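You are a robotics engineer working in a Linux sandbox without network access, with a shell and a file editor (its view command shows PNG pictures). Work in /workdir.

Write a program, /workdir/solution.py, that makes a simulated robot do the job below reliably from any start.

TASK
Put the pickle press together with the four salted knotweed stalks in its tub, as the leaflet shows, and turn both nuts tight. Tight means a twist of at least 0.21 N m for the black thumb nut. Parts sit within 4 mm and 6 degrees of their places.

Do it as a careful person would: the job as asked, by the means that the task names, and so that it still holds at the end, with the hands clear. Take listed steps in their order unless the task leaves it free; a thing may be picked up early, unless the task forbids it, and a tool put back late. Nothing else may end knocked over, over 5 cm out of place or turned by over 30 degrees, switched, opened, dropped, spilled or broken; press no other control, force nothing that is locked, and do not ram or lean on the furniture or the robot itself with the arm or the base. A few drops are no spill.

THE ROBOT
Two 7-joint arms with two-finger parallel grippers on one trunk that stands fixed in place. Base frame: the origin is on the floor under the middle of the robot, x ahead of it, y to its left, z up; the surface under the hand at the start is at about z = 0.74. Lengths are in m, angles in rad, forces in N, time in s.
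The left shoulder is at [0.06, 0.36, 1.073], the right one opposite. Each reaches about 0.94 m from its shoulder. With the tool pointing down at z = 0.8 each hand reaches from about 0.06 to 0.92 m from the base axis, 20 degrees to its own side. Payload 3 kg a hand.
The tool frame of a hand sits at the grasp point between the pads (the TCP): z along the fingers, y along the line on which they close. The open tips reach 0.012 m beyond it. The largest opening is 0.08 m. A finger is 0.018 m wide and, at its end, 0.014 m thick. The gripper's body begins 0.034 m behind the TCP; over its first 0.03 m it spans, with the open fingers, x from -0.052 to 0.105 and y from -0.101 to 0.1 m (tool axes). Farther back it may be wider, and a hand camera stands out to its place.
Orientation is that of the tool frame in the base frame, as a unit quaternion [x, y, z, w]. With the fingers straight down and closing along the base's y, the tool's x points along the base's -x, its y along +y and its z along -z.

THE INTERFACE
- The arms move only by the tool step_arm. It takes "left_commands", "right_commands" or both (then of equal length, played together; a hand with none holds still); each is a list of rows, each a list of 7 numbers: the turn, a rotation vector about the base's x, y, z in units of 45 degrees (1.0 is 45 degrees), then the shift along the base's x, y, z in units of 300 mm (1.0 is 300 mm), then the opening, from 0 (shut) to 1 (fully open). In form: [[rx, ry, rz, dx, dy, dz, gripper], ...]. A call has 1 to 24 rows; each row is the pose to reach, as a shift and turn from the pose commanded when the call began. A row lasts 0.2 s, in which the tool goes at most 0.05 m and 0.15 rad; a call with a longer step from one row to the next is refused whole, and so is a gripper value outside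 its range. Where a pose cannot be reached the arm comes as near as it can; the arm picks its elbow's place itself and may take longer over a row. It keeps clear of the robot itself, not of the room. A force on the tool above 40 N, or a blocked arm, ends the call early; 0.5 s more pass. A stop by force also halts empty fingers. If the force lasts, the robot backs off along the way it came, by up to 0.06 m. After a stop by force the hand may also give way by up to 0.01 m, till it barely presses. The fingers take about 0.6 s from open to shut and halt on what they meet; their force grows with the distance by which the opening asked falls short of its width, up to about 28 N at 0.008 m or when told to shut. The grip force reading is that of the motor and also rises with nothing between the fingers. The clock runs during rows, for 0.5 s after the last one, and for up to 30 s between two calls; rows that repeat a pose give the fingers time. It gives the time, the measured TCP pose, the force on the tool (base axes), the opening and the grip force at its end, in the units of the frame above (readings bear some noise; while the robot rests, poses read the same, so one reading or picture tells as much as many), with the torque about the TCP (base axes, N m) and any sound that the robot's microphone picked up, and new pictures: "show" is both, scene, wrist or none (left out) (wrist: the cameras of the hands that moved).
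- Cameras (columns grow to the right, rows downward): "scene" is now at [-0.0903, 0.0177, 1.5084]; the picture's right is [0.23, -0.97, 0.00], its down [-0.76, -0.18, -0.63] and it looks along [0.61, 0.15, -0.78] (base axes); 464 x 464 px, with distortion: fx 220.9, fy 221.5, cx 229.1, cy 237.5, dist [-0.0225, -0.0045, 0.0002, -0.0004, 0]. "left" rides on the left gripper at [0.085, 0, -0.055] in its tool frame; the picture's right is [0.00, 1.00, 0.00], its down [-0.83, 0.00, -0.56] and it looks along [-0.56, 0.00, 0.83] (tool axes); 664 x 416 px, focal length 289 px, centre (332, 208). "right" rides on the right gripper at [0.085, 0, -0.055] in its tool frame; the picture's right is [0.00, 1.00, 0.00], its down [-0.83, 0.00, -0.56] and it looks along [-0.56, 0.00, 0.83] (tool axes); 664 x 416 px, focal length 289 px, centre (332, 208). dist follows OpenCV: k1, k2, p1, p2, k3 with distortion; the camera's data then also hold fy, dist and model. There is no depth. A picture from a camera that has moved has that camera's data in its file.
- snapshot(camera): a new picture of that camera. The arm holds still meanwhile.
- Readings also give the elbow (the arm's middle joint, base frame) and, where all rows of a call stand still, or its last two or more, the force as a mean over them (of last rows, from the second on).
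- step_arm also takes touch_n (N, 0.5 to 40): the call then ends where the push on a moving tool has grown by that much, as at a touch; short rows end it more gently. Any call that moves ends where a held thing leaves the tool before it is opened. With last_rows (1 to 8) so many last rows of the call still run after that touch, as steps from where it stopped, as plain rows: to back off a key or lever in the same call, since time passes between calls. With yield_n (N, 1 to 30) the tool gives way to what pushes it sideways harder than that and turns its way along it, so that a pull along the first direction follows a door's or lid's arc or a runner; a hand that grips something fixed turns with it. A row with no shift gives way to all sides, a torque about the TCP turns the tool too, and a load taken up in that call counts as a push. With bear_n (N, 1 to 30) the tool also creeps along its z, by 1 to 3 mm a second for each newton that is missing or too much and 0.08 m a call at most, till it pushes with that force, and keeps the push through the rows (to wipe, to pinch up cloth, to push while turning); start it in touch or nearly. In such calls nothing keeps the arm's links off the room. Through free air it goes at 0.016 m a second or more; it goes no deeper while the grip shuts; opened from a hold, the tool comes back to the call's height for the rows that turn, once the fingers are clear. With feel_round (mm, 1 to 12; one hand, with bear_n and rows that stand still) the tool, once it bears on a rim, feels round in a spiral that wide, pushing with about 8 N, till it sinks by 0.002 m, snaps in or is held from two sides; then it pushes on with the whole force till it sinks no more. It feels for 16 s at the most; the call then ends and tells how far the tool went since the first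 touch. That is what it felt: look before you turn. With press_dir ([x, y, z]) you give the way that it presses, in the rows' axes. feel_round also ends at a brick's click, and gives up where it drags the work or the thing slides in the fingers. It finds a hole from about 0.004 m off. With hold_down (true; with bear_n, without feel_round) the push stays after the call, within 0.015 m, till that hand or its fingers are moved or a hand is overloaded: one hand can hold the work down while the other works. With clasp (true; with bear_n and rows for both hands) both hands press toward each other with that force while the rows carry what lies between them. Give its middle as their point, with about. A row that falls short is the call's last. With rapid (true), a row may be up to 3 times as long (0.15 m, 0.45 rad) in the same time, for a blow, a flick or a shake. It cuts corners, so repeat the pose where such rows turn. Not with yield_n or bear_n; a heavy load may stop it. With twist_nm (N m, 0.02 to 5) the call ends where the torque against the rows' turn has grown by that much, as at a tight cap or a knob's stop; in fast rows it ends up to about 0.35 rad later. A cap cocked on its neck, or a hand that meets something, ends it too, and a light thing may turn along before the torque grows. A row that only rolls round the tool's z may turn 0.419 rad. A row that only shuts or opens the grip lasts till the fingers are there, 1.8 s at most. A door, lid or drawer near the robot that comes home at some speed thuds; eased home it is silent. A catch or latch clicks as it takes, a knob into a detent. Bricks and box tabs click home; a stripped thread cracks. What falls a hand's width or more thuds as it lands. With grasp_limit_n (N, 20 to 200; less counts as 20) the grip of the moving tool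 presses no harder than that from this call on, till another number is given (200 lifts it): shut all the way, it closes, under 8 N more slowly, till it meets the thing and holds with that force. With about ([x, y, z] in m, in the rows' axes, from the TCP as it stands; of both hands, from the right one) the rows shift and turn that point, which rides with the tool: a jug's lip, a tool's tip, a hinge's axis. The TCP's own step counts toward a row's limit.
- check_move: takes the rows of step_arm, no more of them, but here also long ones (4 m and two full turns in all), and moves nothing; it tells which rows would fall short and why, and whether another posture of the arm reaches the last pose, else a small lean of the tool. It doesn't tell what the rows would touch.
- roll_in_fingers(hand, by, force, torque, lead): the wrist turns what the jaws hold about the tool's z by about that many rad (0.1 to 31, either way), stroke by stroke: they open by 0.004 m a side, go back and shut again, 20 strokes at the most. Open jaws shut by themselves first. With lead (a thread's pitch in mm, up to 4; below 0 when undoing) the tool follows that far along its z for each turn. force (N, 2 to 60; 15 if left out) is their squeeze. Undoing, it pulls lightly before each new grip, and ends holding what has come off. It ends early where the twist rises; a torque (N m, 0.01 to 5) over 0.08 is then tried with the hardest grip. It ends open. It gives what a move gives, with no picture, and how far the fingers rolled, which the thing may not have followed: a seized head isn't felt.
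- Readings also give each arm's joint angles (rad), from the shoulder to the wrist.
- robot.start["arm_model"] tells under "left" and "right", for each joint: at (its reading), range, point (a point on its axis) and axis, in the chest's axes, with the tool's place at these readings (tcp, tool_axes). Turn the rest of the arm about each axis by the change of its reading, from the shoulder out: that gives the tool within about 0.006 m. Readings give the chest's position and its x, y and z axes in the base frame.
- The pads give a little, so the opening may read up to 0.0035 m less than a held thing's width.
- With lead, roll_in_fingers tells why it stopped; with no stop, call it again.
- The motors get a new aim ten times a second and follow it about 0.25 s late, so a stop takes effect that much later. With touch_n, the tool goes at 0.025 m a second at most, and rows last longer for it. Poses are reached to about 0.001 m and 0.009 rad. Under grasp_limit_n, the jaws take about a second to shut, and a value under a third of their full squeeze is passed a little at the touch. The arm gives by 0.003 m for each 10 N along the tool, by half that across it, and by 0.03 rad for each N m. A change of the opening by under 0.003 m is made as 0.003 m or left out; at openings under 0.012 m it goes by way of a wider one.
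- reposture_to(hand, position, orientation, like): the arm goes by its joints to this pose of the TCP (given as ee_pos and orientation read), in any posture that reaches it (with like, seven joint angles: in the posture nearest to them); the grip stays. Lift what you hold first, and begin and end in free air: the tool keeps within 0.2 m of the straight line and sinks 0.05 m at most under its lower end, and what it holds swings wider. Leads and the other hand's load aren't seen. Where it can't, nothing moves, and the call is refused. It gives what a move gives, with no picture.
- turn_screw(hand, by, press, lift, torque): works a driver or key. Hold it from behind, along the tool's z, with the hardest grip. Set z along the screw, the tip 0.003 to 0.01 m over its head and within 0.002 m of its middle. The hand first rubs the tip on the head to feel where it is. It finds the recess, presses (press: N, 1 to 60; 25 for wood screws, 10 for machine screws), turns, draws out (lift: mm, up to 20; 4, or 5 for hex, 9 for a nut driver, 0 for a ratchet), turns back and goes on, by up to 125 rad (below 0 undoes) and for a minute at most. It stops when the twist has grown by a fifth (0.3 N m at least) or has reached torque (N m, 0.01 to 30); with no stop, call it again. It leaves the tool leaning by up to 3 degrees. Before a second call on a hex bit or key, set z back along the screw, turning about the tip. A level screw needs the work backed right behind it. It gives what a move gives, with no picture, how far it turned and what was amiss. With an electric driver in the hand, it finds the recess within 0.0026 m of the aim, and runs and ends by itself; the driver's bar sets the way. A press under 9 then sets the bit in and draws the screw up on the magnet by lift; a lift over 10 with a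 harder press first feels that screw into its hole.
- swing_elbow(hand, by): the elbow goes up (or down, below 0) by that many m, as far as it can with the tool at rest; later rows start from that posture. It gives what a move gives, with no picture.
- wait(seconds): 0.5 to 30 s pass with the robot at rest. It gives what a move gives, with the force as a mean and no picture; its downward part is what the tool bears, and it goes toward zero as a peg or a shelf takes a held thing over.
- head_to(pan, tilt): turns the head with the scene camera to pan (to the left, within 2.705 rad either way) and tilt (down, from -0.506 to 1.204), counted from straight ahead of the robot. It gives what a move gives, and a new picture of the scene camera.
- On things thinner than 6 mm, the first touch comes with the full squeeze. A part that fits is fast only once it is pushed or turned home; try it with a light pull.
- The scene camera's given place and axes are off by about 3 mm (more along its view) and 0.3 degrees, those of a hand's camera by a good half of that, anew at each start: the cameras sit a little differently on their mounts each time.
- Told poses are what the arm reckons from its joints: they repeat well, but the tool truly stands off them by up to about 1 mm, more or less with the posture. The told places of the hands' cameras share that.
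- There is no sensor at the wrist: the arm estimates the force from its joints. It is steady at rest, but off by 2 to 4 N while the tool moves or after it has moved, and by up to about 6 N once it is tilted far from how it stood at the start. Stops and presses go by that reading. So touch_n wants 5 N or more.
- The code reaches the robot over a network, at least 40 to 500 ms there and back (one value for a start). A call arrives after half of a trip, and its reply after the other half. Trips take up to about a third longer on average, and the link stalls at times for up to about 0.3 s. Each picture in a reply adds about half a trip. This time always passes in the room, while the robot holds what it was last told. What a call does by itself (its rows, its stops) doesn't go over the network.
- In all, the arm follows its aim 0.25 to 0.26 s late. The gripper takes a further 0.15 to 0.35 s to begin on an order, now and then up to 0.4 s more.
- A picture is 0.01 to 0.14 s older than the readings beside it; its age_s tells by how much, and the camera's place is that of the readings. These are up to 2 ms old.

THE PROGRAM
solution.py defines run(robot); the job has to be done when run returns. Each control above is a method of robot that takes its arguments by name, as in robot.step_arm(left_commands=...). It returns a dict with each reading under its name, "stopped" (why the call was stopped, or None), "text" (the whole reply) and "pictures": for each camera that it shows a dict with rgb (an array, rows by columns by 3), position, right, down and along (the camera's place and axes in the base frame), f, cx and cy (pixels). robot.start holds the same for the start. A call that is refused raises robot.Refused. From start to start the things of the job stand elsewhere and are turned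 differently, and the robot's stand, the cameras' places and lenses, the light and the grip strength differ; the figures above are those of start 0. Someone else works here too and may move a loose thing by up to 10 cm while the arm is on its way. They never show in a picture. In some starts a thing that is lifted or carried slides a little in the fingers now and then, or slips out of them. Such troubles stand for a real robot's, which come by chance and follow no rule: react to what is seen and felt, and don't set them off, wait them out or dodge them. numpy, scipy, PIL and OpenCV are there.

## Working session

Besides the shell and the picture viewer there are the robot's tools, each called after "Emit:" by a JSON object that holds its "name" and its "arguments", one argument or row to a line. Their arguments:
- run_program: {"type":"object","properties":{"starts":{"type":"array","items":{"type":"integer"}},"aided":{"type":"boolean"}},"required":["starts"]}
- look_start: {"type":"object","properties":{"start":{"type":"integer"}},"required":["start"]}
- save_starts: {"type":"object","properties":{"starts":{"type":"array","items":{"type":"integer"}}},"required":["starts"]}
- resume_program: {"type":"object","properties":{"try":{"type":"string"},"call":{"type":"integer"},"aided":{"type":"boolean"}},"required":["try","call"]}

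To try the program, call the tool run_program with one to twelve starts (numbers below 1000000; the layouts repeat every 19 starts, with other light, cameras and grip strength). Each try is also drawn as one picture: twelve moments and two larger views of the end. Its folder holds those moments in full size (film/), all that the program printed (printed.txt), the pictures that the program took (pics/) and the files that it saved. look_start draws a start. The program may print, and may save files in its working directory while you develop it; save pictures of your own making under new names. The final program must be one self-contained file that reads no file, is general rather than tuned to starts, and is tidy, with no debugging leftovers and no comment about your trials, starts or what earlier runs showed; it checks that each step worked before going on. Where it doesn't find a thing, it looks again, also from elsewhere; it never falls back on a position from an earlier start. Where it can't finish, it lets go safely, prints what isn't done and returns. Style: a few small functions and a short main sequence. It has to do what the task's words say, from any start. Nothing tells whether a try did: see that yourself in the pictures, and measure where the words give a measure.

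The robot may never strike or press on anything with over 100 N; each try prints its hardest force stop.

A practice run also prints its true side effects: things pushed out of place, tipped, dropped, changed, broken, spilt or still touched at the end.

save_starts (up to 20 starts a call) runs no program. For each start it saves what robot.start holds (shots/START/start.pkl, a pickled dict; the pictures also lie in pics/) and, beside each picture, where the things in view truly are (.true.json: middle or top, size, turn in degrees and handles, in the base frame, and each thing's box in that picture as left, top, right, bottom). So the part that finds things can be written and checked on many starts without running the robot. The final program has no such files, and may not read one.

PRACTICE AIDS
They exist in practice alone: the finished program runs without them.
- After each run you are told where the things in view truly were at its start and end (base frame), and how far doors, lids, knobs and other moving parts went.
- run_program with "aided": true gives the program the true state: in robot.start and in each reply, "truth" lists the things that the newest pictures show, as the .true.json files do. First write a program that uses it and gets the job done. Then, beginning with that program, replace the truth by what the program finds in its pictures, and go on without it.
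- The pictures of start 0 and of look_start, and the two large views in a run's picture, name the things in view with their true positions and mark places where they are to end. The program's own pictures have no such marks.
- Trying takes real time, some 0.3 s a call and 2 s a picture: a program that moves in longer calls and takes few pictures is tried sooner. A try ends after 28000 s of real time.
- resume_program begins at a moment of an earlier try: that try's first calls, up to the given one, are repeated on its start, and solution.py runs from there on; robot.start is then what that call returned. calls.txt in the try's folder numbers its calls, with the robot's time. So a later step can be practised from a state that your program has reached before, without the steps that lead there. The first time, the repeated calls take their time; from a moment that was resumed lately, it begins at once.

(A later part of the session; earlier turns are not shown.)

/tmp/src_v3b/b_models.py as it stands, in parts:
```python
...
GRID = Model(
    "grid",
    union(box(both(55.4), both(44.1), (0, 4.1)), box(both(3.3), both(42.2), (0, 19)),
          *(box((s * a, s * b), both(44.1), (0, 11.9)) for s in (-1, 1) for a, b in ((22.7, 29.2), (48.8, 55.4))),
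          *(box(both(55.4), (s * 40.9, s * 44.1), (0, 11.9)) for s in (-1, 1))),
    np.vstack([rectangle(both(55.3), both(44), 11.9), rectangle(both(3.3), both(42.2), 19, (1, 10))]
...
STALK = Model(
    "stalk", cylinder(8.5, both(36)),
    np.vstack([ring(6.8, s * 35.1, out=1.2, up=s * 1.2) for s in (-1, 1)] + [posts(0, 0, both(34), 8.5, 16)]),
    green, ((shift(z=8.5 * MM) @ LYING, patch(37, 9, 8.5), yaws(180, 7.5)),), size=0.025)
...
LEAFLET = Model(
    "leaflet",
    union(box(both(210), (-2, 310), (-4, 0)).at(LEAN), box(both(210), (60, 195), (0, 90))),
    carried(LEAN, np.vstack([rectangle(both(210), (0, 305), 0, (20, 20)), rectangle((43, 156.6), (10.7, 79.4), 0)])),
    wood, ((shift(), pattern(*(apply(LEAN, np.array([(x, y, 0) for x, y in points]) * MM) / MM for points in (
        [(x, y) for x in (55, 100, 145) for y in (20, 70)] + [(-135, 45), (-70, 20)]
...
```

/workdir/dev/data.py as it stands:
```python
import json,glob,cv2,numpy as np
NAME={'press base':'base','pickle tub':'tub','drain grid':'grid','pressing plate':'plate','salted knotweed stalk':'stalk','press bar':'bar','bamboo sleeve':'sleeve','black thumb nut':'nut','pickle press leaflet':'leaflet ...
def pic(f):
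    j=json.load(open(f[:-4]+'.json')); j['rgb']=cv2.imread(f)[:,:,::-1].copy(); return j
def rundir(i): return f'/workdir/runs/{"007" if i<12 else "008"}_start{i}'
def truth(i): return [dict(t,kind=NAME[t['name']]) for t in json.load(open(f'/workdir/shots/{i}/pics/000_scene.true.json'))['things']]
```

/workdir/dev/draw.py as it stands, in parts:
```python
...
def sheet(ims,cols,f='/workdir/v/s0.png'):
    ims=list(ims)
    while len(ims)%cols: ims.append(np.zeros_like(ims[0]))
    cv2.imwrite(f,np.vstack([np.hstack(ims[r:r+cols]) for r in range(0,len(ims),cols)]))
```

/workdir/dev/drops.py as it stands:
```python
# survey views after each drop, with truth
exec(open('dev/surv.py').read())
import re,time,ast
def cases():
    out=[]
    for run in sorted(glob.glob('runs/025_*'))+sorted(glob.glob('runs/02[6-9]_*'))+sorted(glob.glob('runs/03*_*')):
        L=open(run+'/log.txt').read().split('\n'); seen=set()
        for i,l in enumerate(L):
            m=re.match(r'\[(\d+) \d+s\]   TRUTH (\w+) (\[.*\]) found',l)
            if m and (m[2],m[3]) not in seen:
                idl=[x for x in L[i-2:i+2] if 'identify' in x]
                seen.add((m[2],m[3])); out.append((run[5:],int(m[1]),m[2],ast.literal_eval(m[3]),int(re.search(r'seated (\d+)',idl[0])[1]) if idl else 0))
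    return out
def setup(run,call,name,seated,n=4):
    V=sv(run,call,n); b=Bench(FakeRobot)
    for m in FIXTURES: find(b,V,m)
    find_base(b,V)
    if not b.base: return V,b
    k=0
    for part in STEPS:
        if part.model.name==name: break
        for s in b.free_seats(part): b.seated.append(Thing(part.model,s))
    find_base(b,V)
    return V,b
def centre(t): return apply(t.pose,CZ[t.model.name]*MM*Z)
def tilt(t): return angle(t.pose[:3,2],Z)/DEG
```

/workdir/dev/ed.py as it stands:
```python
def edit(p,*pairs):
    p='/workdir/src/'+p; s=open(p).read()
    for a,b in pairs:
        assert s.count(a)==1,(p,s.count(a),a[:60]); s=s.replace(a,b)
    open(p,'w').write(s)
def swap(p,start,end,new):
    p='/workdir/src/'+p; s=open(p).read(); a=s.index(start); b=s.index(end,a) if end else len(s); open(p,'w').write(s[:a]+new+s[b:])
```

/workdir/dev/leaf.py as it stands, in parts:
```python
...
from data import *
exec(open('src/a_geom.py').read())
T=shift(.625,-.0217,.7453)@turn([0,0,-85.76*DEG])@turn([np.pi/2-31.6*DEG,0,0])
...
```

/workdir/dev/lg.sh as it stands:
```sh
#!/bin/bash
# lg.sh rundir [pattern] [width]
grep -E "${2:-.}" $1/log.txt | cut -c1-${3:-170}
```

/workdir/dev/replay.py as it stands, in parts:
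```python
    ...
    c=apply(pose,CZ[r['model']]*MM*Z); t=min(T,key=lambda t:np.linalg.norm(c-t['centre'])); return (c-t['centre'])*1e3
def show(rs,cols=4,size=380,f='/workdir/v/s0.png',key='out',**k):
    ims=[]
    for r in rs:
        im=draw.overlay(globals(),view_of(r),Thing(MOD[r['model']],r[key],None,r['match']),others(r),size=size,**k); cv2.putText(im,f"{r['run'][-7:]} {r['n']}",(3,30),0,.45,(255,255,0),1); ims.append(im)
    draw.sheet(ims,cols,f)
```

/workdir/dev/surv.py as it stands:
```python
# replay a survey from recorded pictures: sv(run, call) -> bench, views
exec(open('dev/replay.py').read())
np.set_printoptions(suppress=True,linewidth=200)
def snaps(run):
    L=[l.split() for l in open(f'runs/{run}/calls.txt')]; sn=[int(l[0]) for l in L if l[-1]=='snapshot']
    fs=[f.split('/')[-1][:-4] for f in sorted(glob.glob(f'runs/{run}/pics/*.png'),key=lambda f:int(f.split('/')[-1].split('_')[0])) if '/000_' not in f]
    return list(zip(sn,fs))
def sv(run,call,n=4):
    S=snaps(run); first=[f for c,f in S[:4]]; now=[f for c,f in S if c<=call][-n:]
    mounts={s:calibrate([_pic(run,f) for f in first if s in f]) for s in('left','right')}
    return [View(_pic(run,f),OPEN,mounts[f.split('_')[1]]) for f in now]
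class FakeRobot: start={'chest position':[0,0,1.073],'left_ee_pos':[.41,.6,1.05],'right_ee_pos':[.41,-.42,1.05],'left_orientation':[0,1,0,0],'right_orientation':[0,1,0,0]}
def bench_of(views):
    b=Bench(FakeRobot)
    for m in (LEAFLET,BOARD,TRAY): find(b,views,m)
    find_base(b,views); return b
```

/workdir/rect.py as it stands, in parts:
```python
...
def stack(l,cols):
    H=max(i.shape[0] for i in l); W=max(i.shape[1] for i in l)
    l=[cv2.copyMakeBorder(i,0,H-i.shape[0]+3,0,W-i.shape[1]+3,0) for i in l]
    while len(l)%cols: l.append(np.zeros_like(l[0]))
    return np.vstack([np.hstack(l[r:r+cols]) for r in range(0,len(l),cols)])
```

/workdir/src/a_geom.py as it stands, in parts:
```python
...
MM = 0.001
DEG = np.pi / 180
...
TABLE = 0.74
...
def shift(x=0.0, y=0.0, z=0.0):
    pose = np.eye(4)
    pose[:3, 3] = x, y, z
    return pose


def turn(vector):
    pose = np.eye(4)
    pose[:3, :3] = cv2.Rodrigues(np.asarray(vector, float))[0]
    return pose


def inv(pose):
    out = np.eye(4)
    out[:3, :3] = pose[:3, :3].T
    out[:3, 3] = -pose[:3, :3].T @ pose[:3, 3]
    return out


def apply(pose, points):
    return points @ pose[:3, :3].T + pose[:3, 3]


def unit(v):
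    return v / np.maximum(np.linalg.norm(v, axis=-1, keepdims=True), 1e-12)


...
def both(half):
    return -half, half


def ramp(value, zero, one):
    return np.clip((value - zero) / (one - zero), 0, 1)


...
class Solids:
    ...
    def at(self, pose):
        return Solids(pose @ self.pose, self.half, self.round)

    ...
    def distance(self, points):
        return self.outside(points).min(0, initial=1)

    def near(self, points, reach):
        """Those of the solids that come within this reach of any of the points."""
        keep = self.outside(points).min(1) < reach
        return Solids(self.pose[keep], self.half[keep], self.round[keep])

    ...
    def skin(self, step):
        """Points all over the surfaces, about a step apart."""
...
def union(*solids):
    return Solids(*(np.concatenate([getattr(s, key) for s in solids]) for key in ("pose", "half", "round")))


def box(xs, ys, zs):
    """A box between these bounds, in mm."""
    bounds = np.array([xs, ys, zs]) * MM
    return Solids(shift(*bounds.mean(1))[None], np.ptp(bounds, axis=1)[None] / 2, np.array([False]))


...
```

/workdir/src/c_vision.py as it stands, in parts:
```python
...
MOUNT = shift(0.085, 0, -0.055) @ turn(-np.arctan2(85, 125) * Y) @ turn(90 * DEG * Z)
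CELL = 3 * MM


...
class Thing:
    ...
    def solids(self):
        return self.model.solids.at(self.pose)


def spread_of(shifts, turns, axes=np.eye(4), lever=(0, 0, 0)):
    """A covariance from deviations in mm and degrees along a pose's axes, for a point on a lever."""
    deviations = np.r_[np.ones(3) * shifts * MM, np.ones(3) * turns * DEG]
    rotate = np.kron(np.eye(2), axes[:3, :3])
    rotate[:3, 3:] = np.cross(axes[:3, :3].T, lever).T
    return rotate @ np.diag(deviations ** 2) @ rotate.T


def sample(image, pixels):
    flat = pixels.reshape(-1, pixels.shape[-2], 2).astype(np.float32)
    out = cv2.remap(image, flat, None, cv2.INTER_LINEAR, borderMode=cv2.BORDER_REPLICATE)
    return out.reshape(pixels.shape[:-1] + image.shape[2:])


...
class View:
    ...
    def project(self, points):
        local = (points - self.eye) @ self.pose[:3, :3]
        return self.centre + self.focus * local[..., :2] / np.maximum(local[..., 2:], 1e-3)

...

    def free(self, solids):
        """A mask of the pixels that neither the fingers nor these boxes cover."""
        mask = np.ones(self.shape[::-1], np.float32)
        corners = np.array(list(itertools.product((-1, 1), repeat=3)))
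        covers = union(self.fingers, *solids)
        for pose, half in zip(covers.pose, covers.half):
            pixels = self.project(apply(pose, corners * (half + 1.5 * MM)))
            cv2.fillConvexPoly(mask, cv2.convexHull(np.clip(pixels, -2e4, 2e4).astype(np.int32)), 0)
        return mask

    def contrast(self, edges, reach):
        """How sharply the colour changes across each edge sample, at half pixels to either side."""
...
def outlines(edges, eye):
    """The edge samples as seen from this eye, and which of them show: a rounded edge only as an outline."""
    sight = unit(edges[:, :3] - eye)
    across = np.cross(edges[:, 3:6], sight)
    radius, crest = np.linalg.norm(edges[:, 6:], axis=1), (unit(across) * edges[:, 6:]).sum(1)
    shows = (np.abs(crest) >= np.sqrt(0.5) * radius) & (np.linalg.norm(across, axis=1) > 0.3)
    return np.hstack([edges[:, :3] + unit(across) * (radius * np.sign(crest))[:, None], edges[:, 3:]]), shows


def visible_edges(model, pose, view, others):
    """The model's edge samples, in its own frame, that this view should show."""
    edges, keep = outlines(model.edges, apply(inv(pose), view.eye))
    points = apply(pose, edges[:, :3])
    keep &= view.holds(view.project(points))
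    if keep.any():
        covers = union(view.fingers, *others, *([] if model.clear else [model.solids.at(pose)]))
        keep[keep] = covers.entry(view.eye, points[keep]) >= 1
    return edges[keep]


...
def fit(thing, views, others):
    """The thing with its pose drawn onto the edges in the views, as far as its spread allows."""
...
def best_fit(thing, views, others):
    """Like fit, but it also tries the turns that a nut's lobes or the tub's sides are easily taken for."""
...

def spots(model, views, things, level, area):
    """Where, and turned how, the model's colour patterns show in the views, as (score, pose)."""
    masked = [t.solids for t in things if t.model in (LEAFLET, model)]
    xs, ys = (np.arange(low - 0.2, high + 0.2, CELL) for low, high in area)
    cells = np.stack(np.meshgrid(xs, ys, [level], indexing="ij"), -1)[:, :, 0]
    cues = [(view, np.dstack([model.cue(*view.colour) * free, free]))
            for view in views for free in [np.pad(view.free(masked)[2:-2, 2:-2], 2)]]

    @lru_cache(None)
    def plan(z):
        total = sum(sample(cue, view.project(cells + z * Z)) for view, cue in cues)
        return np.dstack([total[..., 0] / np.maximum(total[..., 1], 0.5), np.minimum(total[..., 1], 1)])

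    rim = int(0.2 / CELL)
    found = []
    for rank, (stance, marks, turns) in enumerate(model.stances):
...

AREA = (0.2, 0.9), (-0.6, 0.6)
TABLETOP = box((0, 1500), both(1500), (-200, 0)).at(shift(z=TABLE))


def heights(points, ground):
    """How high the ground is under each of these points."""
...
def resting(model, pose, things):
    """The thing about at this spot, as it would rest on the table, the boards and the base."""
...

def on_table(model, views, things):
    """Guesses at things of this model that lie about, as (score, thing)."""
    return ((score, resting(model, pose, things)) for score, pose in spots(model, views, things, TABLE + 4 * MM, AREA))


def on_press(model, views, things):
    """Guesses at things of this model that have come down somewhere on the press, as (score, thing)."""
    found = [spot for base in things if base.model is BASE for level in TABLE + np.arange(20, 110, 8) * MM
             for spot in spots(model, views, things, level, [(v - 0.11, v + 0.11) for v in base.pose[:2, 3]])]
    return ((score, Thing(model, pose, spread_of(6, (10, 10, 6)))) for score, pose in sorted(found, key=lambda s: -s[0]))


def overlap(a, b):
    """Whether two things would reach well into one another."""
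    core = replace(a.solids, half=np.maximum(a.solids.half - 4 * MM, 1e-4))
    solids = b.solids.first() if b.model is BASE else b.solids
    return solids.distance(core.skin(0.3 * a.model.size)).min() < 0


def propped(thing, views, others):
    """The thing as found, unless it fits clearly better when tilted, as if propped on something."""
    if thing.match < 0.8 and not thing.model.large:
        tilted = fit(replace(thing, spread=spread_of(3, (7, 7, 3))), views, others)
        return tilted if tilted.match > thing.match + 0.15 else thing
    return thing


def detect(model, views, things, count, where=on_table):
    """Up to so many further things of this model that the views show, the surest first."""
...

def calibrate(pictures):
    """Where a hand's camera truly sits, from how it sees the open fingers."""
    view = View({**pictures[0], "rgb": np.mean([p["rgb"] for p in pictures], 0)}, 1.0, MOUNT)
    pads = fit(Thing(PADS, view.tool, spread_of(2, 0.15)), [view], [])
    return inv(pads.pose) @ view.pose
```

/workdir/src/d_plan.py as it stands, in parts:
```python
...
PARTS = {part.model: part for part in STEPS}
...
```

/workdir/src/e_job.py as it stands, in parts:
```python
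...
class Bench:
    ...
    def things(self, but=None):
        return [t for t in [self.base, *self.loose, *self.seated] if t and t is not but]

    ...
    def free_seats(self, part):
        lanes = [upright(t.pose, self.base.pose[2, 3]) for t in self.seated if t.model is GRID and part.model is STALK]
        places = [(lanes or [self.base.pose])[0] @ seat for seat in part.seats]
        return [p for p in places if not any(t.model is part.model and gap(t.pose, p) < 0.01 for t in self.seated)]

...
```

```bash
cd /workdir && cat > dev/hunt.py <<'E'
P=dict(sat=0.015,n=20000,prior=0.7,tilt=25)
def evidence(view, model, things):
    """Per pixel: the doubled direction of the edges there, the model's colour, and whether it is in plain view."""
    level = view.image.mean(2, keepdims=True) + 20
    gx, gy = (cv2.Sobel(view.image, -1, *d) / (8 * level) for d in ((1, 0), (0, 1)))
    doubled = np.dstack([(gy * gy - gx * gx).mean(2), -2 * (gx * gy).mean(2)])
    doubled /= np.linalg.norm(doubled, axis=2, keepdims=True) + P['sat'] ** 2
    free = np.pad(view.free([t.solids for t in things if t.model in (LEAFLET, model)])[8:-8, 8:-8], 8)
    return (np.dstack([doubled, np.clip(model.cue(*view.colour), 0, 1), np.ones_like(free)]) * free[..., None]).astype(np.float32)

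def hunt(model, views, things):
    random = np.random.default_rng(0)
    maps = [evidence(view, model, things) for view in views]
    edges = random.permutation(model.edges)[:50]
    body = random.permutation(model.solids.skin(0.15 * model.size))[:24]
    def merit(poses, blur):
        R, T = poses[:, :3, :3].transpose(0, 2, 1), poses[:, None, :3, 3]
        E = np.concatenate([edges[:, :3] @ R + T, edges[:, 3:6] @ R, edges[:, 6:] @ R], 2).reshape(-1, 9); B = body @ R + T
        e = w = c = u = 0
        for v, m in zip(views, maps):
            m = cv2.GaussianBlur(m, (0, 0), blur)
            m[[0,-1]]=0; m[:,[0,-1]]=0
            o, shows = outlines(E, v.eye); o = o.reshape(len(poses), -1, 9); px = v.project(o[..., :3]); d = unit(v.project(o[..., :3] + 1e-4 * o[..., 3:6]) - px)
            s = sample(m, px) * shows.reshape(len(poses), -1, 1)
            e = e + (s[..., 0] * (d[..., 0] ** 2 - d[..., 1] ** 2) + 2 * s[..., 1] * d[..., 0] * d[..., 1]).mean(1); w = w + s[..., 3].mean(1)
            s = sample(m, v.project(B)); c = c + s[..., 2].mean(1); u = u + s[..., 3].mean(1)
        return np.maximum(e / (w + P['prior']) + 0.03, 0) * c / (u + P['prior'])
    def jitter(poses, shifts, turns):
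        out = poses.copy(); n=len(poses)
        out[:, :3, :3] = Rotation.from_rotvec(random.normal(size=(n, 3)) * turns * DEG).as_matrix() @ poses[:, :3, :3]
        out[:, :3, 3] += random.normal(size=(n, 3)) * shifts * MM
        return out
    seeds = [p for _, p in spots(model, views, things, TABLE + 4 * MM, AREA)[:8]] + [t.pose for _, t in itertools.islice(on_press(model, views, things), 16)]
    poses = jitter(np.array(seeds)[random.integers(len(seeds), size=P['n'])], 20, (P['tilt'], P['tilt'], 25))
    for blur, shifts, turns in ((4, 8, 10), (3.5, 6, 8), (3, 4, 6), (2.5, 3, 4), (2, 2, 3), (1.5,1.5,2),(1.2, 0, 0)):
        poses = poses[apply_low(poses, body) > TABLE - 4 * MM]
        m = merit(poses, blur); order = np.argsort(-m); poses, m = poses[order], m[order]
        first = np.sort(np.unique(np.c_[poses[:, :3, 3] / (2.5*shifts*MM+6*MM), poses[:, :2, 2] / 0.25].round(), axis=0, return_index=True)[1])[:int(25*shifts)+8]
        poses, m = poses[first], m[first]
        if shifts: poses = np.vstack([poses, jitter(np.repeat(poses, 25, 0), shifts, turns)])
    return [(s, Thing(model, p, spread_of(3, 4))) for s, p in zip(m, poses)]
def apply_low(poses, body): return (poses[:, 2, :3] @ body.T).min(1) + poses[:, 2, 3]
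E
cat > dev/t_hunt.py <<'E'
exec(open('dev/drops.py').read()); exec(open('dev/hunt.py').read())
H=[('025_start2',239,'stalk',(0.423,0.01,.799),4),('025_start5',395,'bar',(0.568,-0.031,.754),4),('025_start5',425,'bar',(0.568,-0.031,.754),8),('025_start6',184,'plate',(0.437,0.094,.773),4),('025_start6',196,'plate',(0.437,0.094,.773),8),('025_start7',105,'grid',(0.409,-0.002,.798),4),('025_start7',136,'grid',(0.409,-0.002,.798),8),
('025_start2',38,'tub',(0.321, 0.04, 0.784),4),('025_start2',124,'grid',(0.405, 0.253, 0.771),4)]
for run,call,name,c,n in H:
    V,b=setup(run,call,name,0,n); M=MOD[name]; t0=time.time()
    if name=='stalk':
        for t in detect(M,V,b.things(),2): b.loose.append(t)
        b.seated.append(Thing(M,min(b.free_seats(PARTS[M]),key=lambda s:np.linalg.norm(s[:3,3]-(0.398, 0.047, 0.776)))))
    others=[t.solids for t in b.things() if not t.model.clear]
    G=hunt(M,V,b.things()); print('==',run,name,n,f'{time.time()-t0:.1f}s')
    for score,g in G[:4]:
        t=best_fit(g,V,others); print(f'  {score:.3f} m{t.match:.2f}',((centre(t)-c)*1e3).round(),f'{tilt(t):.0f}',end=' |')
    print()
E
python3 dev/t_hunt.py
```

```text
== 025_start2 stalk 4 4.4s
  0.309 m0.81 [ 0. -1.  0.] 59 |  0.301 m0.81 [ 1. -1.  0.] 121 |  0.296 m0.82 [ 1. -0.  0.] 121 |  0.291 m0.80 [ 0. -0.  0.] 59 |
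== 025_start5 bar 4 3.5s
  0.319 m0.58 [-12.  -8.  20.] 94 |  0.318 m0.56 [-13. -14.  22.] 94 |  0.316 m0.57 [-12.  -6.  19.] 94 |  0.315 m0.55 [-12. -23.  21.] 94 |
== 025_start5 bar 8 3.3s
  0.449 m0.47 [-14.  -6.  13.] 104 |  0.440 m0.48 [-14.  -3.  15.] 105 |  0.436 m0.49 [-15.  -2.  16.] 105 |  0.431 m0.47 [-15.  -0.  19.] 109 |
== 025_start6 plate 4 3.4s
  0.361 m0.78 [ 0. -0.  0.] 6 |  0.322 m0.78 [0. 0. 0.] 6 |  0.307 m0.77 [0. 0. 0.] 6 |  0.298 m0.77 [ 0. -0.  0.] 6 |
== 025_start6 plate 8 5.7s
  0.420 m0.79 [0. 0. 1.] 6 |  0.408 m0.79 [0. 0. 1.] 6 |  0.405 m0.79 [0. 0. 1.] 6 |  0.395 m0.79 [0. 0. 1.] 6 |
== 025_start7 grid 4 4.7s
  0.195 m0.94 [-107.  -56.   44.] 74 |  0.193 m0.81 [-113.  -37.   23.] 74 |  0.184 m0.83 [-114.  -39.   19.] 74 |  0.183 m0.79 [-121.  -43.   -5.] 74 |
== 025_start7 grid 8 7.9s
  0.198 m0.83 [-110.  -16.   35.] 74 |  0.194 m0.78 [-111.  -23.   29.] 74 |  0.192 m0.83 [-109.   -9.   39.] 74 |  0.191 m0.77 [-113.   -1.   25.] 74 |
== 025_start2 tub 4 4.2s
  0.174 m0.71 [1. 1. 0.] 18 |  0.165 m0.74 [ 0.  1. -0.] 18 |  0.162 m0.69 [1. 1. 1.] 18 |  0.160 m0.71 [ 1. -0.  0.] 18 |
== 025_start2 grid 4 5.1s
  0.123 m0.70 [-139. -260.   65.] 67 |  0.122 m0.63 [-146. -284.   49.] 67 |  0.121 m0.63 [-150. -295.   41.] 67 |  0.121 m0.66 [-143. -284.   56.] 67 |
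```

```bash
cd /workdir && python3 - <<'E'
s=open('dev/hunt.py').read()
s=s.replace("if t.model in (LEAFLET, model)])[8","if t.model is model])[8")
s=s.replace("        poses = poses[apply_low(poses, body) > TABLE - 4 * MM]\n","""        room = solids.near(poses[::20,:3,3],0.1).distance((body @ poses[:, :3, :3].transpose(0, 2, 1) + poses[:, None, :3, 3]).reshape(-1, 3)).reshape(len(poses), -1).min(1)
        level = np.max([poses[:, 2, :3] @ stance[2, :3] for stance, _, _ in model.stances], 0) > 0.6
        poses = poses[(np.abs(room - 4 * MM) < (8 + shifts) * MM) & (level | (model is STALK))]
""")
s=s.replace("    def merit(","    solids = union(TABLETOP, *(t.solids for t in things))\n    def merit(")
open('dev/hunt.py','w').write(s)
E
python3 dev/t_hunt.py
```

```text
== 025_start2 stalk 4 5.6s
  0.321 m0.82 [ 1. -1.  0.] 121 |  0.320 m0.83 [ 0. -1.  0.] 59 |  0.290 m0.81 [ 0. -1.  0.] 121 |  0.287 m0.82 [ 0. -1.  0.] 59 |
== 025_start5 bar 4 5.3s
  0.365 m0.81 [-1. -0. -1.] 23 |  0.365 m0.81 [-1. -1. -1.] 23 |  0.356 m0.71 [-1. -0. -3.] 18 |  0.353 m0.68 [-3. -0. -2.] 6 |
== 025_start5 bar 8 3.6s
  0.484 m0.80 [-1. -0. -1.] 24 |  0.459 m0.80 [-1. -0. -1.] 23 |  0.419 m0.68 [-3. -0. -2.] 11 |  0.416 m0.65 [-4. -0.  5.] 18 |
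== 025_start6 plate 4 6.5s
  0.344 m0.77 [ 0. -0.  0.] 6 |  0.340 m0.77 [ 0. -0.  0.] 6 |  0.330 m0.78 [ 0. -0.  0.] 6 |  0.303 m0.78 [0. 0. 0.] 6 |
== 025_start6 plate 8 8.6s
  0.434 m0.79 [0. 0. 1.] 6 |  0.394 m0.79 [0. 0. 1.] 6 |  0.393 m0.79 [0. 0. 0.] 6 |  0.374 m0.79 [0. 0. 1.] 6 |
== 025_start7 grid 4 5.5s
  0.155 m0.80 [-11. -12.  75.] 42 |  0.154 m0.69 [-10. -11.  71.] 45 |  0.146 m0.67 [-12. -11.  72.] 44 |  0.138 m0.68 [-10.  -8.  72.] 42 |
== 025_start7 grid 8 8.5s
  0.151 m0.50 [-45.  -8.  29.] 32 |  0.148 m0.49 [-42.  -8.  27.] 43 |  0.147 m0.47 [-42.  -8.  26.] 38 |  0.147 m0.50 [-44.  -8.  28.] 32 |
== 025_start2 tub 4 4.6s
  0.175 m0.65 [1. 1. 1.] 19 |  0.171 m0.69 [1. 0. 1.] 18 |  0.160 m0.38 [-0.  5. 19.] 48 |  0.158 m0.37 [-1.  7. 20.] 48 |
== 025_start2 grid 4 5.2s
  0.056 m0.28 [ -86. -287.   92.] 52 |  0.055 m0.81 [-154. -292.   31.] 67 |  0.054 m0.21 [ -84. -271.   56.] 55 |  0.054 m0.33 [  55. -316.   73.] 54 |
```

```bash
cd /workdir && cat > /tmp/a.py <<'E'
exec(open('dev/drops.py').read()); exec(open('dev/hunt.py').read().replace("    def jitter","    globals()['MER']=merit\n    def jitter").replace("        return np.maximum(e /","        globals()['EC']=e/(w+P['prior']),c/(u+P['prior']),w\n        return np.maximum(e /"))
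ims=[]
for run,call,c,n in [('025_start7',136,(0.409,-0.002,.798),8),('025_start2',124,(0.405, 0.253, 0.771),4)]:
    V,b=setup(run,call,'grid',0,n); others=[t.solids for t in b.things() if not t.model.clear]
    best=None
    for yaw in ([4,-4] if n==8 else range(0,180,15)):
      for tv in ([(0,28),(0,-28),(28,0),(-28,0)] if n==8 else [(0,0)]):
        p=shift(*c)@turn(yaw*DEG*Z)@turn(np.r_[tv,0]*DEG)@shift(z=-.0095)
        t=fit(Thing(GRID,p,spread_of(2,6)),V,others)
        if not best or t.match>best.match: best=t
    print(best.match,(centre(best)-c)*1e3,tilt(best))
    G=hunt(GRID,V,b.things())
    for blur in (4,2.5,1.2): print(blur,MER(np.array([best.pose,G[0][1].pose]),blur),np.round(EC,2).tolist())
    for v in sorted(V,key=lambda v:np.linalg.norm(v.project(np.array(c))-v.centre))[:2]:
        p=np.clip(v.project(np.array(c)),0,v.shape).astype(int); m=evidence(v,GRID,b.things())
        for im in (v.image[...,::-1],np.dstack([m[...,2]*255]*3),np.dstack([128+127*m[...,0],128+127*m[...,1],0*m[...,0]+128])):
            im=np.pad(im,((120,120),(120,120),(0,0)))[p[1]+30:p[1]+210,p[0]+10:p[0]+230]; ims.append(cv2.resize(np.clip(im,0,255).astype(np.uint8),(264,216)))
draw.sheet(ims,6,'/workdir/v/s0.png')
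E
python3 /tmp/a.py
```

```text
0.6900699432347144 [-0.01276448 -1.08945005 -0.46996318] 27.62759147906808
4 [0.09450672 0.11823224] [[0.41, 0.32], [0.21, 0.34], [5.12, 3.31]]
2.5 [0.11460181 0.13593471] [[0.47, 0.35], [0.23, 0.36], [5.11, 3.3]]
1.2 [0.14764043 0.15141992] [[0.56, 0.38], [0.25, 0.37], [5.1, 3.28]]
0.9496059073845041 [ 0.3826346  -0.43618612 -0.10730436] 6.290707530182399
4 [0.02678328 0.04571195] [[0.36, 0.12], [0.07, 0.3], [1.66, 0.78]]
2.5 [0.02920654 0.04983063] [[0.42, 0.14], [0.06, 0.3], [1.66, 0.78]]
1.2 [0.03047965 0.05618565] [[0.55, 0.16], [0.05, 0.3], [1.66, 0.78]]
```

View /workdir/v/s0.png

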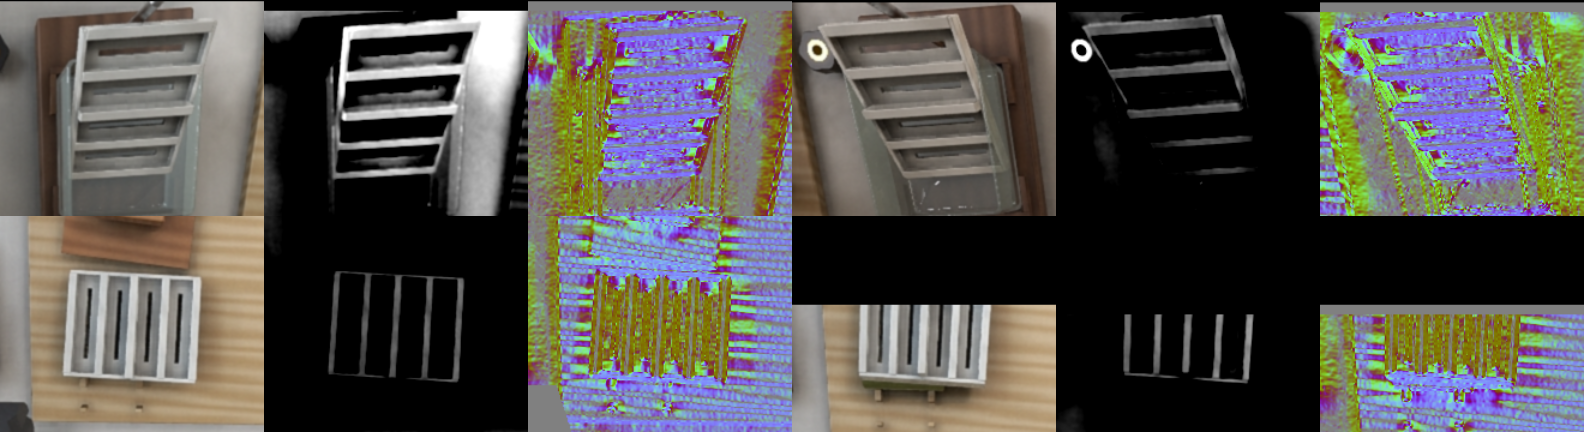

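```bash
cd /workdir && cat > dev/hunt.py <<'E'
P=dict(sat=0.03,n=20000,prior=0.7,tilt=25,base=0.3)
def evidence(view, model, things):
    """Per pixel: the doubled direction of the edges there, the model's colour, and whether it is in plain view."""
    level = view.image.mean(2, keepdims=True) + 20
    gx, gy = (cv2.Sobel(view.image, -1, *d) / (8 * level) for d in ((1, 0), (0, 1)))
    doubled = np.dstack([(gy * gy - gx * gx).mean(2), -2 * (gx * gy).mean(2)])
    doubled /= np.linalg.norm(doubled, axis=2, keepdims=True) + P['sat'] ** 2
    free = np.pad(view.free([t.solids for t in things if t.model is model])[8:-8, 8:-8], 8)
    return (np.dstack([doubled, model.cue(*view.colour), np.ones_like(free)]) * free[..., None]).astype(np.float32)

def hunt(model, views, things):
    random = np.random.default_rng(0)
    maps = [evidence(view, model, things) for view in views]
    edges = random.permutation(model.edges)[:50]
    body = random.permutation(model.solids.skin(0.15 * model.size))[:24]
    stance,marks,_=model.stances[-1]
    marks=random.permutation(marks)[:50]; inside=marks[:,3]>0; marks=apply(inv(stance),marks[:,:3])
    solids = union(TABLETOP, *(t.solids for t in things))
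    def merit(poses, blur):
        R, T = poses[:, :3, :3].transpose(0, 2, 1), poses[:, None, :3, 3]
        E = np.concatenate([edges[:, :3] @ R + T, edges[:, 3:6] @ R, edges[:, 6:] @ R], 2).reshape(-1, 9); B = marks @ R + T
        e = w = c = 0
        for v, m in zip(views, maps):
            m = cv2.GaussianBlur(m, (0, 0), blur)
            m[[0,-1]]=0; m[:,[0,-1]]=0
            o, shows = outlines(E, v.eye); o = o.reshape(len(poses), -1, 9); px = v.project(o[..., :3]); d = unit(v.project(o[..., :3] + 1e-4 * o[..., 3:6]) - px)
            s = sample(m, px) * shows.reshape(len(poses), -1, 1)
            e = e + (s[..., 0] * (d[..., 0] ** 2 - d[..., 1] ** 2) + 2 * s[..., 1] * d[..., 0] * d[..., 1]).mean(1); w = w + s[..., 3].mean(1)
            c = c + sample(m, v.project(B))[...,2:]
        ci,co=(c[:,k,0].sum(1)/(c[:,k,1].sum(1)+2) for k in (inside,~inside))
        col=np.tanh(1.5*np.maximum(ci-co,0))+P['base']*np.clip(ci,0,1)
        globals()['EC']=e/(w+P['prior']),col,w
        return np.maximum(e / (w + P['prior']) + 0.02, 0) * col
    globals()['MER']=merit
    def jitter(poses, shifts, turns):
        out = poses.copy(); n=len(poses)
        out[:, :3, :3] = Rotation.from_rotvec(random.normal(size=(n, 3)) * turns * DEG).as_matrix() @ poses[:, :3, :3]
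        out[:, :3, 3] += random.normal(size=(n, 3)) * shifts * MM
        return out
    seeds = [p for _, p in spots(model, views, things, TABLE + 4 * MM, AREA)[:12]] + [t.pose for _, t in itertools.islice(on_press(model, views, things), 12)]
    poses = jitter(np.array(seeds)[random.integers(len(seeds), size=P['n'])], 20, (P['tilt'], P['tilt'], 25))
    for blur, shifts, turns in ((4, 8, 10), (3.5, 6, 8), (3, 4, 6), (2.5, 3, 4), (2, 2, 3), (1.5,1.5,2),(1.2, 0, 0)):
        room = solids.near(poses[::20,:3,3],0.1).distance((body @ poses[:, :3, :3].transpose(0, 2, 1) + poses[:, None, :3, 3]).reshape(-1, 3)).reshape(len(poses), -1).min(1)
        level = np.max([poses[:, 2, :3] @ stance[2, :3] for stance, _, _ in model.stances], 0) > 0.6
        poses = poses[(np.abs(room - 4 * MM) < (8 + shifts) * MM) & (level)]
        m = merit(poses, blur); order = np.argsort(-m); poses, m = poses[order], m[order]
        first = np.sort(np.unique(np.c_[poses[:, :3, 3] / (2.5*shifts*MM+6*MM), poses[:, :2, 2] / 0.25].round(), axis=0, return_index=True)[1])[:int(25*shifts)+8]
        poses, m = poses[first], m[first]
        if shifts: poses = np.vstack([poses, jitter(np.repeat(poses, 25, 0), shifts, turns)])
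    return [(s, Thing(model, p, spread_of(3, 4))) for s, p in zip(m, poses)]
E
python3 dev/t_hunt.py
```

```text
== 025_start2 stalk 4 4.6s
  0.401 m0.81 [ 0. -1.  0.] 59 |  0.388 m0.82 [ 1. -1.  0.] 59 |  0.381 m0.81 [ 0. -1.  0.] 59 |  0.377 m0.81 [ 1. -1.  0.] 59 |
== 025_start5 bar 4 5.2s
  0.517 m0.80 [-1. -1. -1.] 24 |  0.508 m0.80 [-1. -1. -1.] 24 |  0.499 m0.80 [-1. -0. -1.] 23 |  0.487 m0.70 [-3. -1. -3.] 10 |
== 025_start5 bar 8 3.7s
  0.581 m0.79 [-1. -0. -1.] 23 |  0.541 m0.79 [-1. -0. -1.] 23 |  0.538 m0.79 [-1. -0. -1.] 23 |  0.507 m0.72 [-2. -0.  3.] 25 |
== 025_start6 plate 4 6.1s
  0.328 m0.78 [0. 0. 0.] 6 |  0.313 m0.77 [ 0. -0.  0.] 6 |  0.288 m0.78 [0. 0. 0.] 6 |  0.271 m0.77 [ 0. -0. -0.] 6 |
== 025_start6 plate 8 8.9s
  0.381 m0.79 [0. 0. 1.] 6 |  0.374 m0.79 [0. 0. 1.] 6 |  0.369 m0.79 [0. 0. 1.] 6 |  0.343 m0.79 [0. 0. 1.] 6 |
== 025_start7 grid 4 5.8s
  0.390 m0.71 [ 0. -2. -0.] 28 |  0.370 m0.70 [-0. -2. -0.] 28 |  0.367 m0.68 [-0. -1. -1.] 28 |  0.367 m0.67 [ 0. -2. -1.] 28 |
== 025_start7 grid 8 8.5s
  0.466 m0.68 [-0. -1. -1.] 28 |  0.425 m0.63 [-0. -2. -2.] 27 |  0.414 m0.67 [-0. -1. -1.] 28 |  0.413 m0.68 [-0. -1. -1.] 28 |
== 025_start2 tub 4 4.4s
  0.274 m0.70 [ 0. -0.  0.] 17 |  0.265 m0.70 [ 1. -0.  0.] 17 |  0.227 m0.68 [1. 1. 0.] 18 |  0.222 m0.69 [ 1.  1. -0.] 18 |
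== 025_start2 grid 4 5.4s
  0.564 m0.95 [ 1. -1. -1.] 7 |  0.536 m0.95 [ 1. -1. -0.] 7 |  0.534 m0.95 [ 1. -1. -1.] 7 |  0.529 m0.95 [ 0. -0.  1.] 5 |
```

```bash
cd /workdir && cp -r src /tmp/src_v3c && dev/lg.sh runs/025_start7 . 200 | awk -F'[][ ]' '$2>=68 && $2<=92'; cat dev/t_det.py | head -40
```

```text
[68 88s]  recheck tub m0.84 d[ 0.6 -0.  -0.5] r[ 0.1 -0.5 -0.5] err[-0.2  0.2 -0.4] yaw3
[68 88s] identify True lea0.83 pic0.89 fit0.96 pla0.86 bar0.86 gri0.69 sta0.97 sta0.88 sta0.85 sta0.85 nut0.89 nut0.89 sle0.91 sle0.91 seated 1 | griderr[ 5.1 25.2 -4.2] yaw76
[68 88s]   TRUTH grid [([0.378, 0.31, 0.763], 4, [0.749, 0.777])] found [[0.383, 0.335, 0.749]]
[71 98s] PICK grid left at [0.383 0.335 0.749] g[0] cost 1.5 lean 0,0
[74 101s]  refit grid m0.52/0.53 d[-0.6  0.5  0.3] r[-0.5  0.4  0.6] err[ 4.6 25.7 -3.9] yaw76
[77 106s]   step {'touch_n': 8} stopped in row 1 (left hand): the force on the tool changed by as much as was asked; the c  T 0.03 F [0.5, -1.2, 2.6] w 0.0121 q7 -0.473 z 0.7687
[79 109s]  picked True 0.0062
[82 114s]  refit grid held m0.35/0.50 d[-0.1 -0.8  1.3] r[ 0.5  0.6 -0. ] err[25.8  4.1 -2.3] yaw4
[82 114s]  refit press m0.68/0.82 d[-0.1  1.8 -0.2] r[-0.1 -0.  -0.3] err[ 0.1  1.1 -0.2] yaw-177
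[82 114s]  refit base m0.62 d[-0.  -0.5 -0.2] r[-0.   0.  -0.1] err[ 0.   0.5 -0.2] yaw-177
[84 115s]  refit grid held m0.14/0.29 d[0.2 0.4 0.5] r[ 0.6 -0.2 -0.3] err[ 24.3   8.6 -13.1] yaw6
[84 115s]  refit press m0.64/0.69 d[1.4 1.2 0. ] r[ 0.   0.  -0.1] err[1.5 1.6 0. ] yaw-177
[84 115s]  refit base m0.51 d[-0.3  0.6 -0.1] r[ 0.1 -0.1  0.1] err[ 1.   2.2 -0.1] yaw-177
[91 123s]   step {'touch_n': 8} stopped in row 1 (left hand): the held thing left the tool; the commanded pose is now the   T 0.2 F [0.0, -0.2, 1.5] w 0.0 q7 -0.747 z 0.8031
[91 123s] TROUBLE the grid slipped out of the fingers
import sys,time,pickle; sys.path[:0]=['dev','.']
from data import *; from build import source
exec(source('c'))
M=dict(leaflet=LEAFLET,board=BOARD,tray=TRAY,base=BASE,plate=PLATE,bar=BAR,grid=GRID,tub=TUB,stalk=STALK,nut=NUT,sleeve=SLEEVE)
CZ=dict(leaflet=(0,96.5,133),board=(0,0,9),tray=(0,0,13),base=(0,0,58),plate=(0,0,18),bar=(0,0,8),grid=(0,0,9.5),tub=(0,0,22.5),stalk=(0,0,0),sleeve=(0,0,0),nut=(0,0,8.5))
E=[]; ST={k:[] for k in M}
for i in (map(int,sys.argv[1:]) if len(sys.argv)>1 else range(19)):
    P={h:[pic(f'{rundir(i)}/pics/{n}_{h}.png') for n in('000','001','002')] for h in('left','right')}
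    t0=time.time(); mounts={h:calibrate(P[h]) for h in P}; E+=[(inv(MOUNT)@m)[:3,3]*1e3 for m in mounts.values()]
    views=[View(p,.08,mounts[h]) for h in P for p in P[h]]
    tr=truth(i); things=[]; o=[]
    for k,m in M.items():
        T=[t for t in tr if t['kind']==k]; n=len(T)
        F=detect(m,views,things,n); things+=F[:n]
        for f in F[:n]:
            c=apply(f.pose,np.array(CZ[k])*MM); j=int(np.argmin([np.linalg.norm(c-t['centre']) for t in T])); t=T[j]; e=(c-t['centre'])*1e3
            ax=f.pose[:3,2] if k=='stalk' else f.pose[:3,0]; dy=wrap(np.arctan2(ax[1],ax[0])/DEG-t['yaw'],60 if k=='nut' else 180)*(k!='sleeve')
            if k=='nut': dy=wrap(dy-30,60)
            tilt=angle(f.pose[:3,2],Z)/DEG; tilt=abs(90-tilt) if k=='stalk' else tilt
            ST[k].append([*e,dy,f.match,0,0])
            if np.linalg.norm(e)>3 or abs(dy)>3 or (k!='stalk' and abs(tilt-t['tilt'])>3): o.append(f"{k} e{e.round(0)} yaw{dy:.0f} tilt{tilt:.0f}/{t['tilt']} m{f.match:.2f}")
        if len(F)<n: o.append(k+' MISS')
    print(i,f'{time.time()-t0:.1f}s',' | '.join(o))
    pickle.dump(([(t.model.name,t.pose,t.spread) for t in things],mounts),open(f'dev/world{i}.pkl','wb'))
print(np.mean(E,0))
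for k,s in ST.items():
    s=np.array(s); print(k,'med',np.median(s[:,:4],0).round(1),'mad',np.median(np.abs(s[:,:4]-np.median(s[:,:4],0)),0).round(1),'match',np.percentile(s[:,4],[0,50,100]).round(2),'merit',np.percentile(s[:,5],[0,10,50]).round(2),'false',np.percentile(s[:,6],[50,90,100]).round(2))
```

```bash
cd /workdir && cat > /tmp/e.py <<'E'
exec(open('dev/ed.py').read())
edit('a_geom.py',('''def unit(v):''','''def apply_each(poses, points):
    return points @ poses[:, :3, :3].transpose(0, 2, 1) + poses[:, None, :3, 3]


def unit(v):'''))
edit('c_vision.py',
('''    def free(self, solids):
        """A mask of the pixels that neither the fingers nor these boxes cover."""
        mask = np.ones(self.shape[::-1], np.float32)
''','''    def cue(self, model, solids):
        """Per pixel, how well its colour suits the model, and a 1; zeros where the fingers or these boxes cover it."""
        mask = np.pad(np.ones(self.shape[::-1] - 12, np.float32), 6)
'''),
('''        return mask

''','''        return np.dstack([model.cue(*self.colour) * mask, mask])

    def grain(self):
        """Per pixel, the direction of the edge there at twice its angle; of unit length if the edge is sharp."""
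        level = self.image.mean(2, keepdims=True) + 20
        gx, gy = (cv2.Sobel(self.image, -1, *order) / level for order in ((1, 0), (0, 1)))
        doubled = np.dstack([(gy * gy - gx * gx).mean(2), -2 * (gx * gy).mean(2)])
        return doubled / (np.linalg.norm(doubled, axis=2, keepdims=True) + 0.06)

'''),
('''    radius, crest = np.linalg.norm(edges[:, 6:], axis=1), (unit(across) * edges[:, 6:]).sum(1)
    shows = (np.abs(crest) >= np.sqrt(0.5) * radius) & (np.linalg.norm(across, axis=1) > 0.3)
    return np.hstack([edges[:, :3] + unit(across) * (radius * np.sign(crest))[:, None], edges[:, 3:]]), shows
''','''    radius, crest = np.linalg.norm(edges[:, 6:], axis=1), (unit(across) * edges[:, 6:]).sum(-1)
    shows = (np.abs(crest) >= np.sqrt(0.5) * radius) & (np.linalg.norm(across, axis=-1) > 0.3)
    return edges[:, :3] + unit(across) * (radius * np.sign(crest))[..., None], shows
'''),
('''    edges, keep = outlines(model.edges, apply(inv(pose), view.eye))
    points = apply(pose, edges[:, :3])
''','''    points, keep = outlines(model.edges, apply(inv(pose), view.eye))
    edges, points = np.hstack([points, model.edges[:, 3:]]), apply(pose, points)
'''),
('''def spots(model, views, things, level, area):
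    """Where, and turned how, the model's colour patterns show in the views, as (score, pose)."""
    masked = [t.solids for t in things if t.model in (LEAFLET, model)]
    xs, ys = (np.arange(low - 0.2, high + 0.2, CELL) for low, high in area)
    cells = np.stack(np.meshgrid(xs, ys, [level], indexing="ij"), -1)[:, :, 0]
    cues = [(view, np.dstack([model.cue(*view.colour) * free, free]))
            for view in views for free in [np.pad(view.free(masked)[2:-2, 2:-2], 2)]]
''','''def spots(model, views, things, level=4 * MM):
    """Where the model's colour patterns show in the views, so high over the table, as (score, pose)."""
    xs, ys = (np.arange(low - 0.2, high + 0.2, CELL) for low, high in AREA)
    cells = np.stack(np.meshgrid(xs, ys, [TABLE + level], indexing="ij"), -1)[:, :, 0]
    cues = [(view, view.cue(model, [t.solids for t in things if t.model in (LEAFLET, model)])) for view in views]
'''),
('''CELL = 3 * MM
''','''AREA, CELL = ((0.2, 0.9), (-0.6, 0.6)), 3 * MM
TABLETOP = box((0, 1500), both(1500), (-200, 0)).at(shift(z=TABLE))
'''),
('''AREA = (0.2, 0.9), (-0.6, 0.6)
TABLETOP = box((0, 1500), both(1500), (-200, 0)).at(shift(z=TABLE))


''',''))
swap('c_vision.py','def on_table(','def overlap(','')
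swap('c_vision.py','def propped(','def calibrate(','''def likeness(model, poses, views, maps):
    """For each of many poses, how well the model's edges and colour pattern agree with the views' maps."""
    stance, marks, _ = model.stances[-1]
    edges, marks = (np.random.default_rng(0).permutation(rows)[:50] for rows in (model.edges, marks))
    along = shown = colours = 0
    for view, image in zip(views, maps):
        points, shows = outlines(edges, (view.eye - poses[:, None, :3, 3]) @ poses[:, :3, :3])
        pixels, ahead = (view.project(apply_each(poses, points + step * edges[:, 3:6])) for step in (0, 0.1 * MM))
        (dx, dy), seen = unit(ahead - pixels).T, sample(image, pixels).T * shows.T
        along += (seen[0] * (dx * dx - dy * dy) + seen[1] * 2 * dx * dy).mean(0)
        shown += seen[3].mean(0)
        colours += sample(image, view.project(apply_each(poses, apply(inv(stance), marks[:, :3]))))[..., 2:]
    inside, outside = (colours[:, k, 0].sum(1) / (colours[:, k, 1].sum(1) + 2) for k in (marks[:, 3] > 0, marks[:, 3] < 0))
    return (along / (shown + 0.7) + 0.02) * (np.tanh(1.5 * np.maximum(inside - outside, 0)) + 0.3 * ramp(inside, 0, 1))


def hunt(model, views, things, seeds):
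    """The best fit near these poses, however it leans: a crowd of poses is scattered and thinned out by turns."""
    random, poses = np.random.default_rng(0), np.array(seeds)
    cues = [view.cue(model, [t.solids for t in things if t.model is model]) for view in views]
    maps = [np.dstack([view.grain() * cue[..., 1:], cue]).astype(np.float32) for view, cue in zip(views, cues)]
    body, ground = random.permutation(model.solids.skin(0.15 * model.size))[:24], union(TABLETOP, *(t.solids for t in things))
    ups = np.array([stance[2, :3] for stance, _, _ in model.stances])
    for wide, brood in zip((20, 8, 6, 4, 3, 2, 1.5), (max(800, 3000 // len(seeds)), *[25] * 6)):
        poses = np.repeat(poses, brood, 0)
        change = wide * random.normal(size=(len(poses), 6)) * (np.arange(len(poses)) % brood > 0)[:, None]
        poses[:, :3, :3] = Rotation.from_rotvec(1.25 * DEG * change[:, 3:]).as_matrix() @ poses[:, :3, :3]
        poses[:, :3, 3] += change[:, :3] * MM
        room = ground.near(poses[:, :3, 3], 0.1).distance(np.vstack(apply_each(poses, body))).reshape(len(poses), -1).min(1)
        rests = (np.abs(room - 4 * MM) < (6 + wide) * MM) & ((poses[:, 2, :3] @ ups.T).max(1) > 0.6)
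        blurred = [cv2.GaussianBlur(image, (0, 0), min(0.7 + 0.4 * wide, 4)) for image in maps]
        poses = poses[np.argsort(-likeness(model, poses, views, blurred) + ~rests)]
        niches = np.c_[poses[:, :3, 3] / ((6 + wide) * MM), poses[:, :2, 2] / 0.25].round()
        poses = poses[np.sort(np.unique(niches, axis=0, return_index=True)[1])[:int(min(wide ** 2 * 2, 200))]]
    others = [t.solids for t in things if not t.model.clear]
    return max((best_fit(Thing(model, pose, spread_of(3, 4)), views, others) for pose in poses), key=lambda t: t.match)


def detect(model, views, things, count):
    """Up to so many further things of this model that lie about, the surest first."""
    others = [t.solids for t in things if not t.model.clear]
    alike = [t for t in things if t.model.cue is model.cue]
    guesses = ((score, resting(model, pose, things)) for score, pose in spots(model, views, things))
    guesses = ((score, guess) for score, guess in guesses if not any(overlap(guess, t) for t in alike))
    fitted = []
    for score, guess in itertools.islice(guesses, count * len(model.stances) + 3):
        thing = best_fit(guess, views, others)
        fitted.append((thing.match * score, thing))
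    parts = [t for t in things if not t.model.large and not model.large]
    found = []
    for merit, thing in sorted(fitted, key=lambda pair: -pair[0]):
        if merit > 0.4 and not any(overlap(thing, other) for other in alike + parts + found):
            found.append(thing)
    return found[:count]


def propped(thing, views, things):
    """The part as found, unless it fits clearly better when leaning on something."""
    leaning = hunt(thing.model, views, things, [thing.pose]) if thing.match < 0.78 else thing
    return leaning if leaning.match > thing.match + 0.1 else thing


def fallen(model, views, things):
    """A part of this model that has come down on other things, if the views show one."""
    seeds = [pose for level in (4, 40, 75) for _, pose in spots(model, views, things, level * MM)[:9]]
    thing = seeds and hunt(model, views, things, seeds)
    return thing if thing and thing.match > 0.55 else None


''')
edit('d_plan.py',) if False else None
E
python3 /tmp/e.py; grep -n "on_table\|on_press\|\.free(" src/*.py
```

```text
src/e_job.py:139:    for where in on_table, on_press:
```

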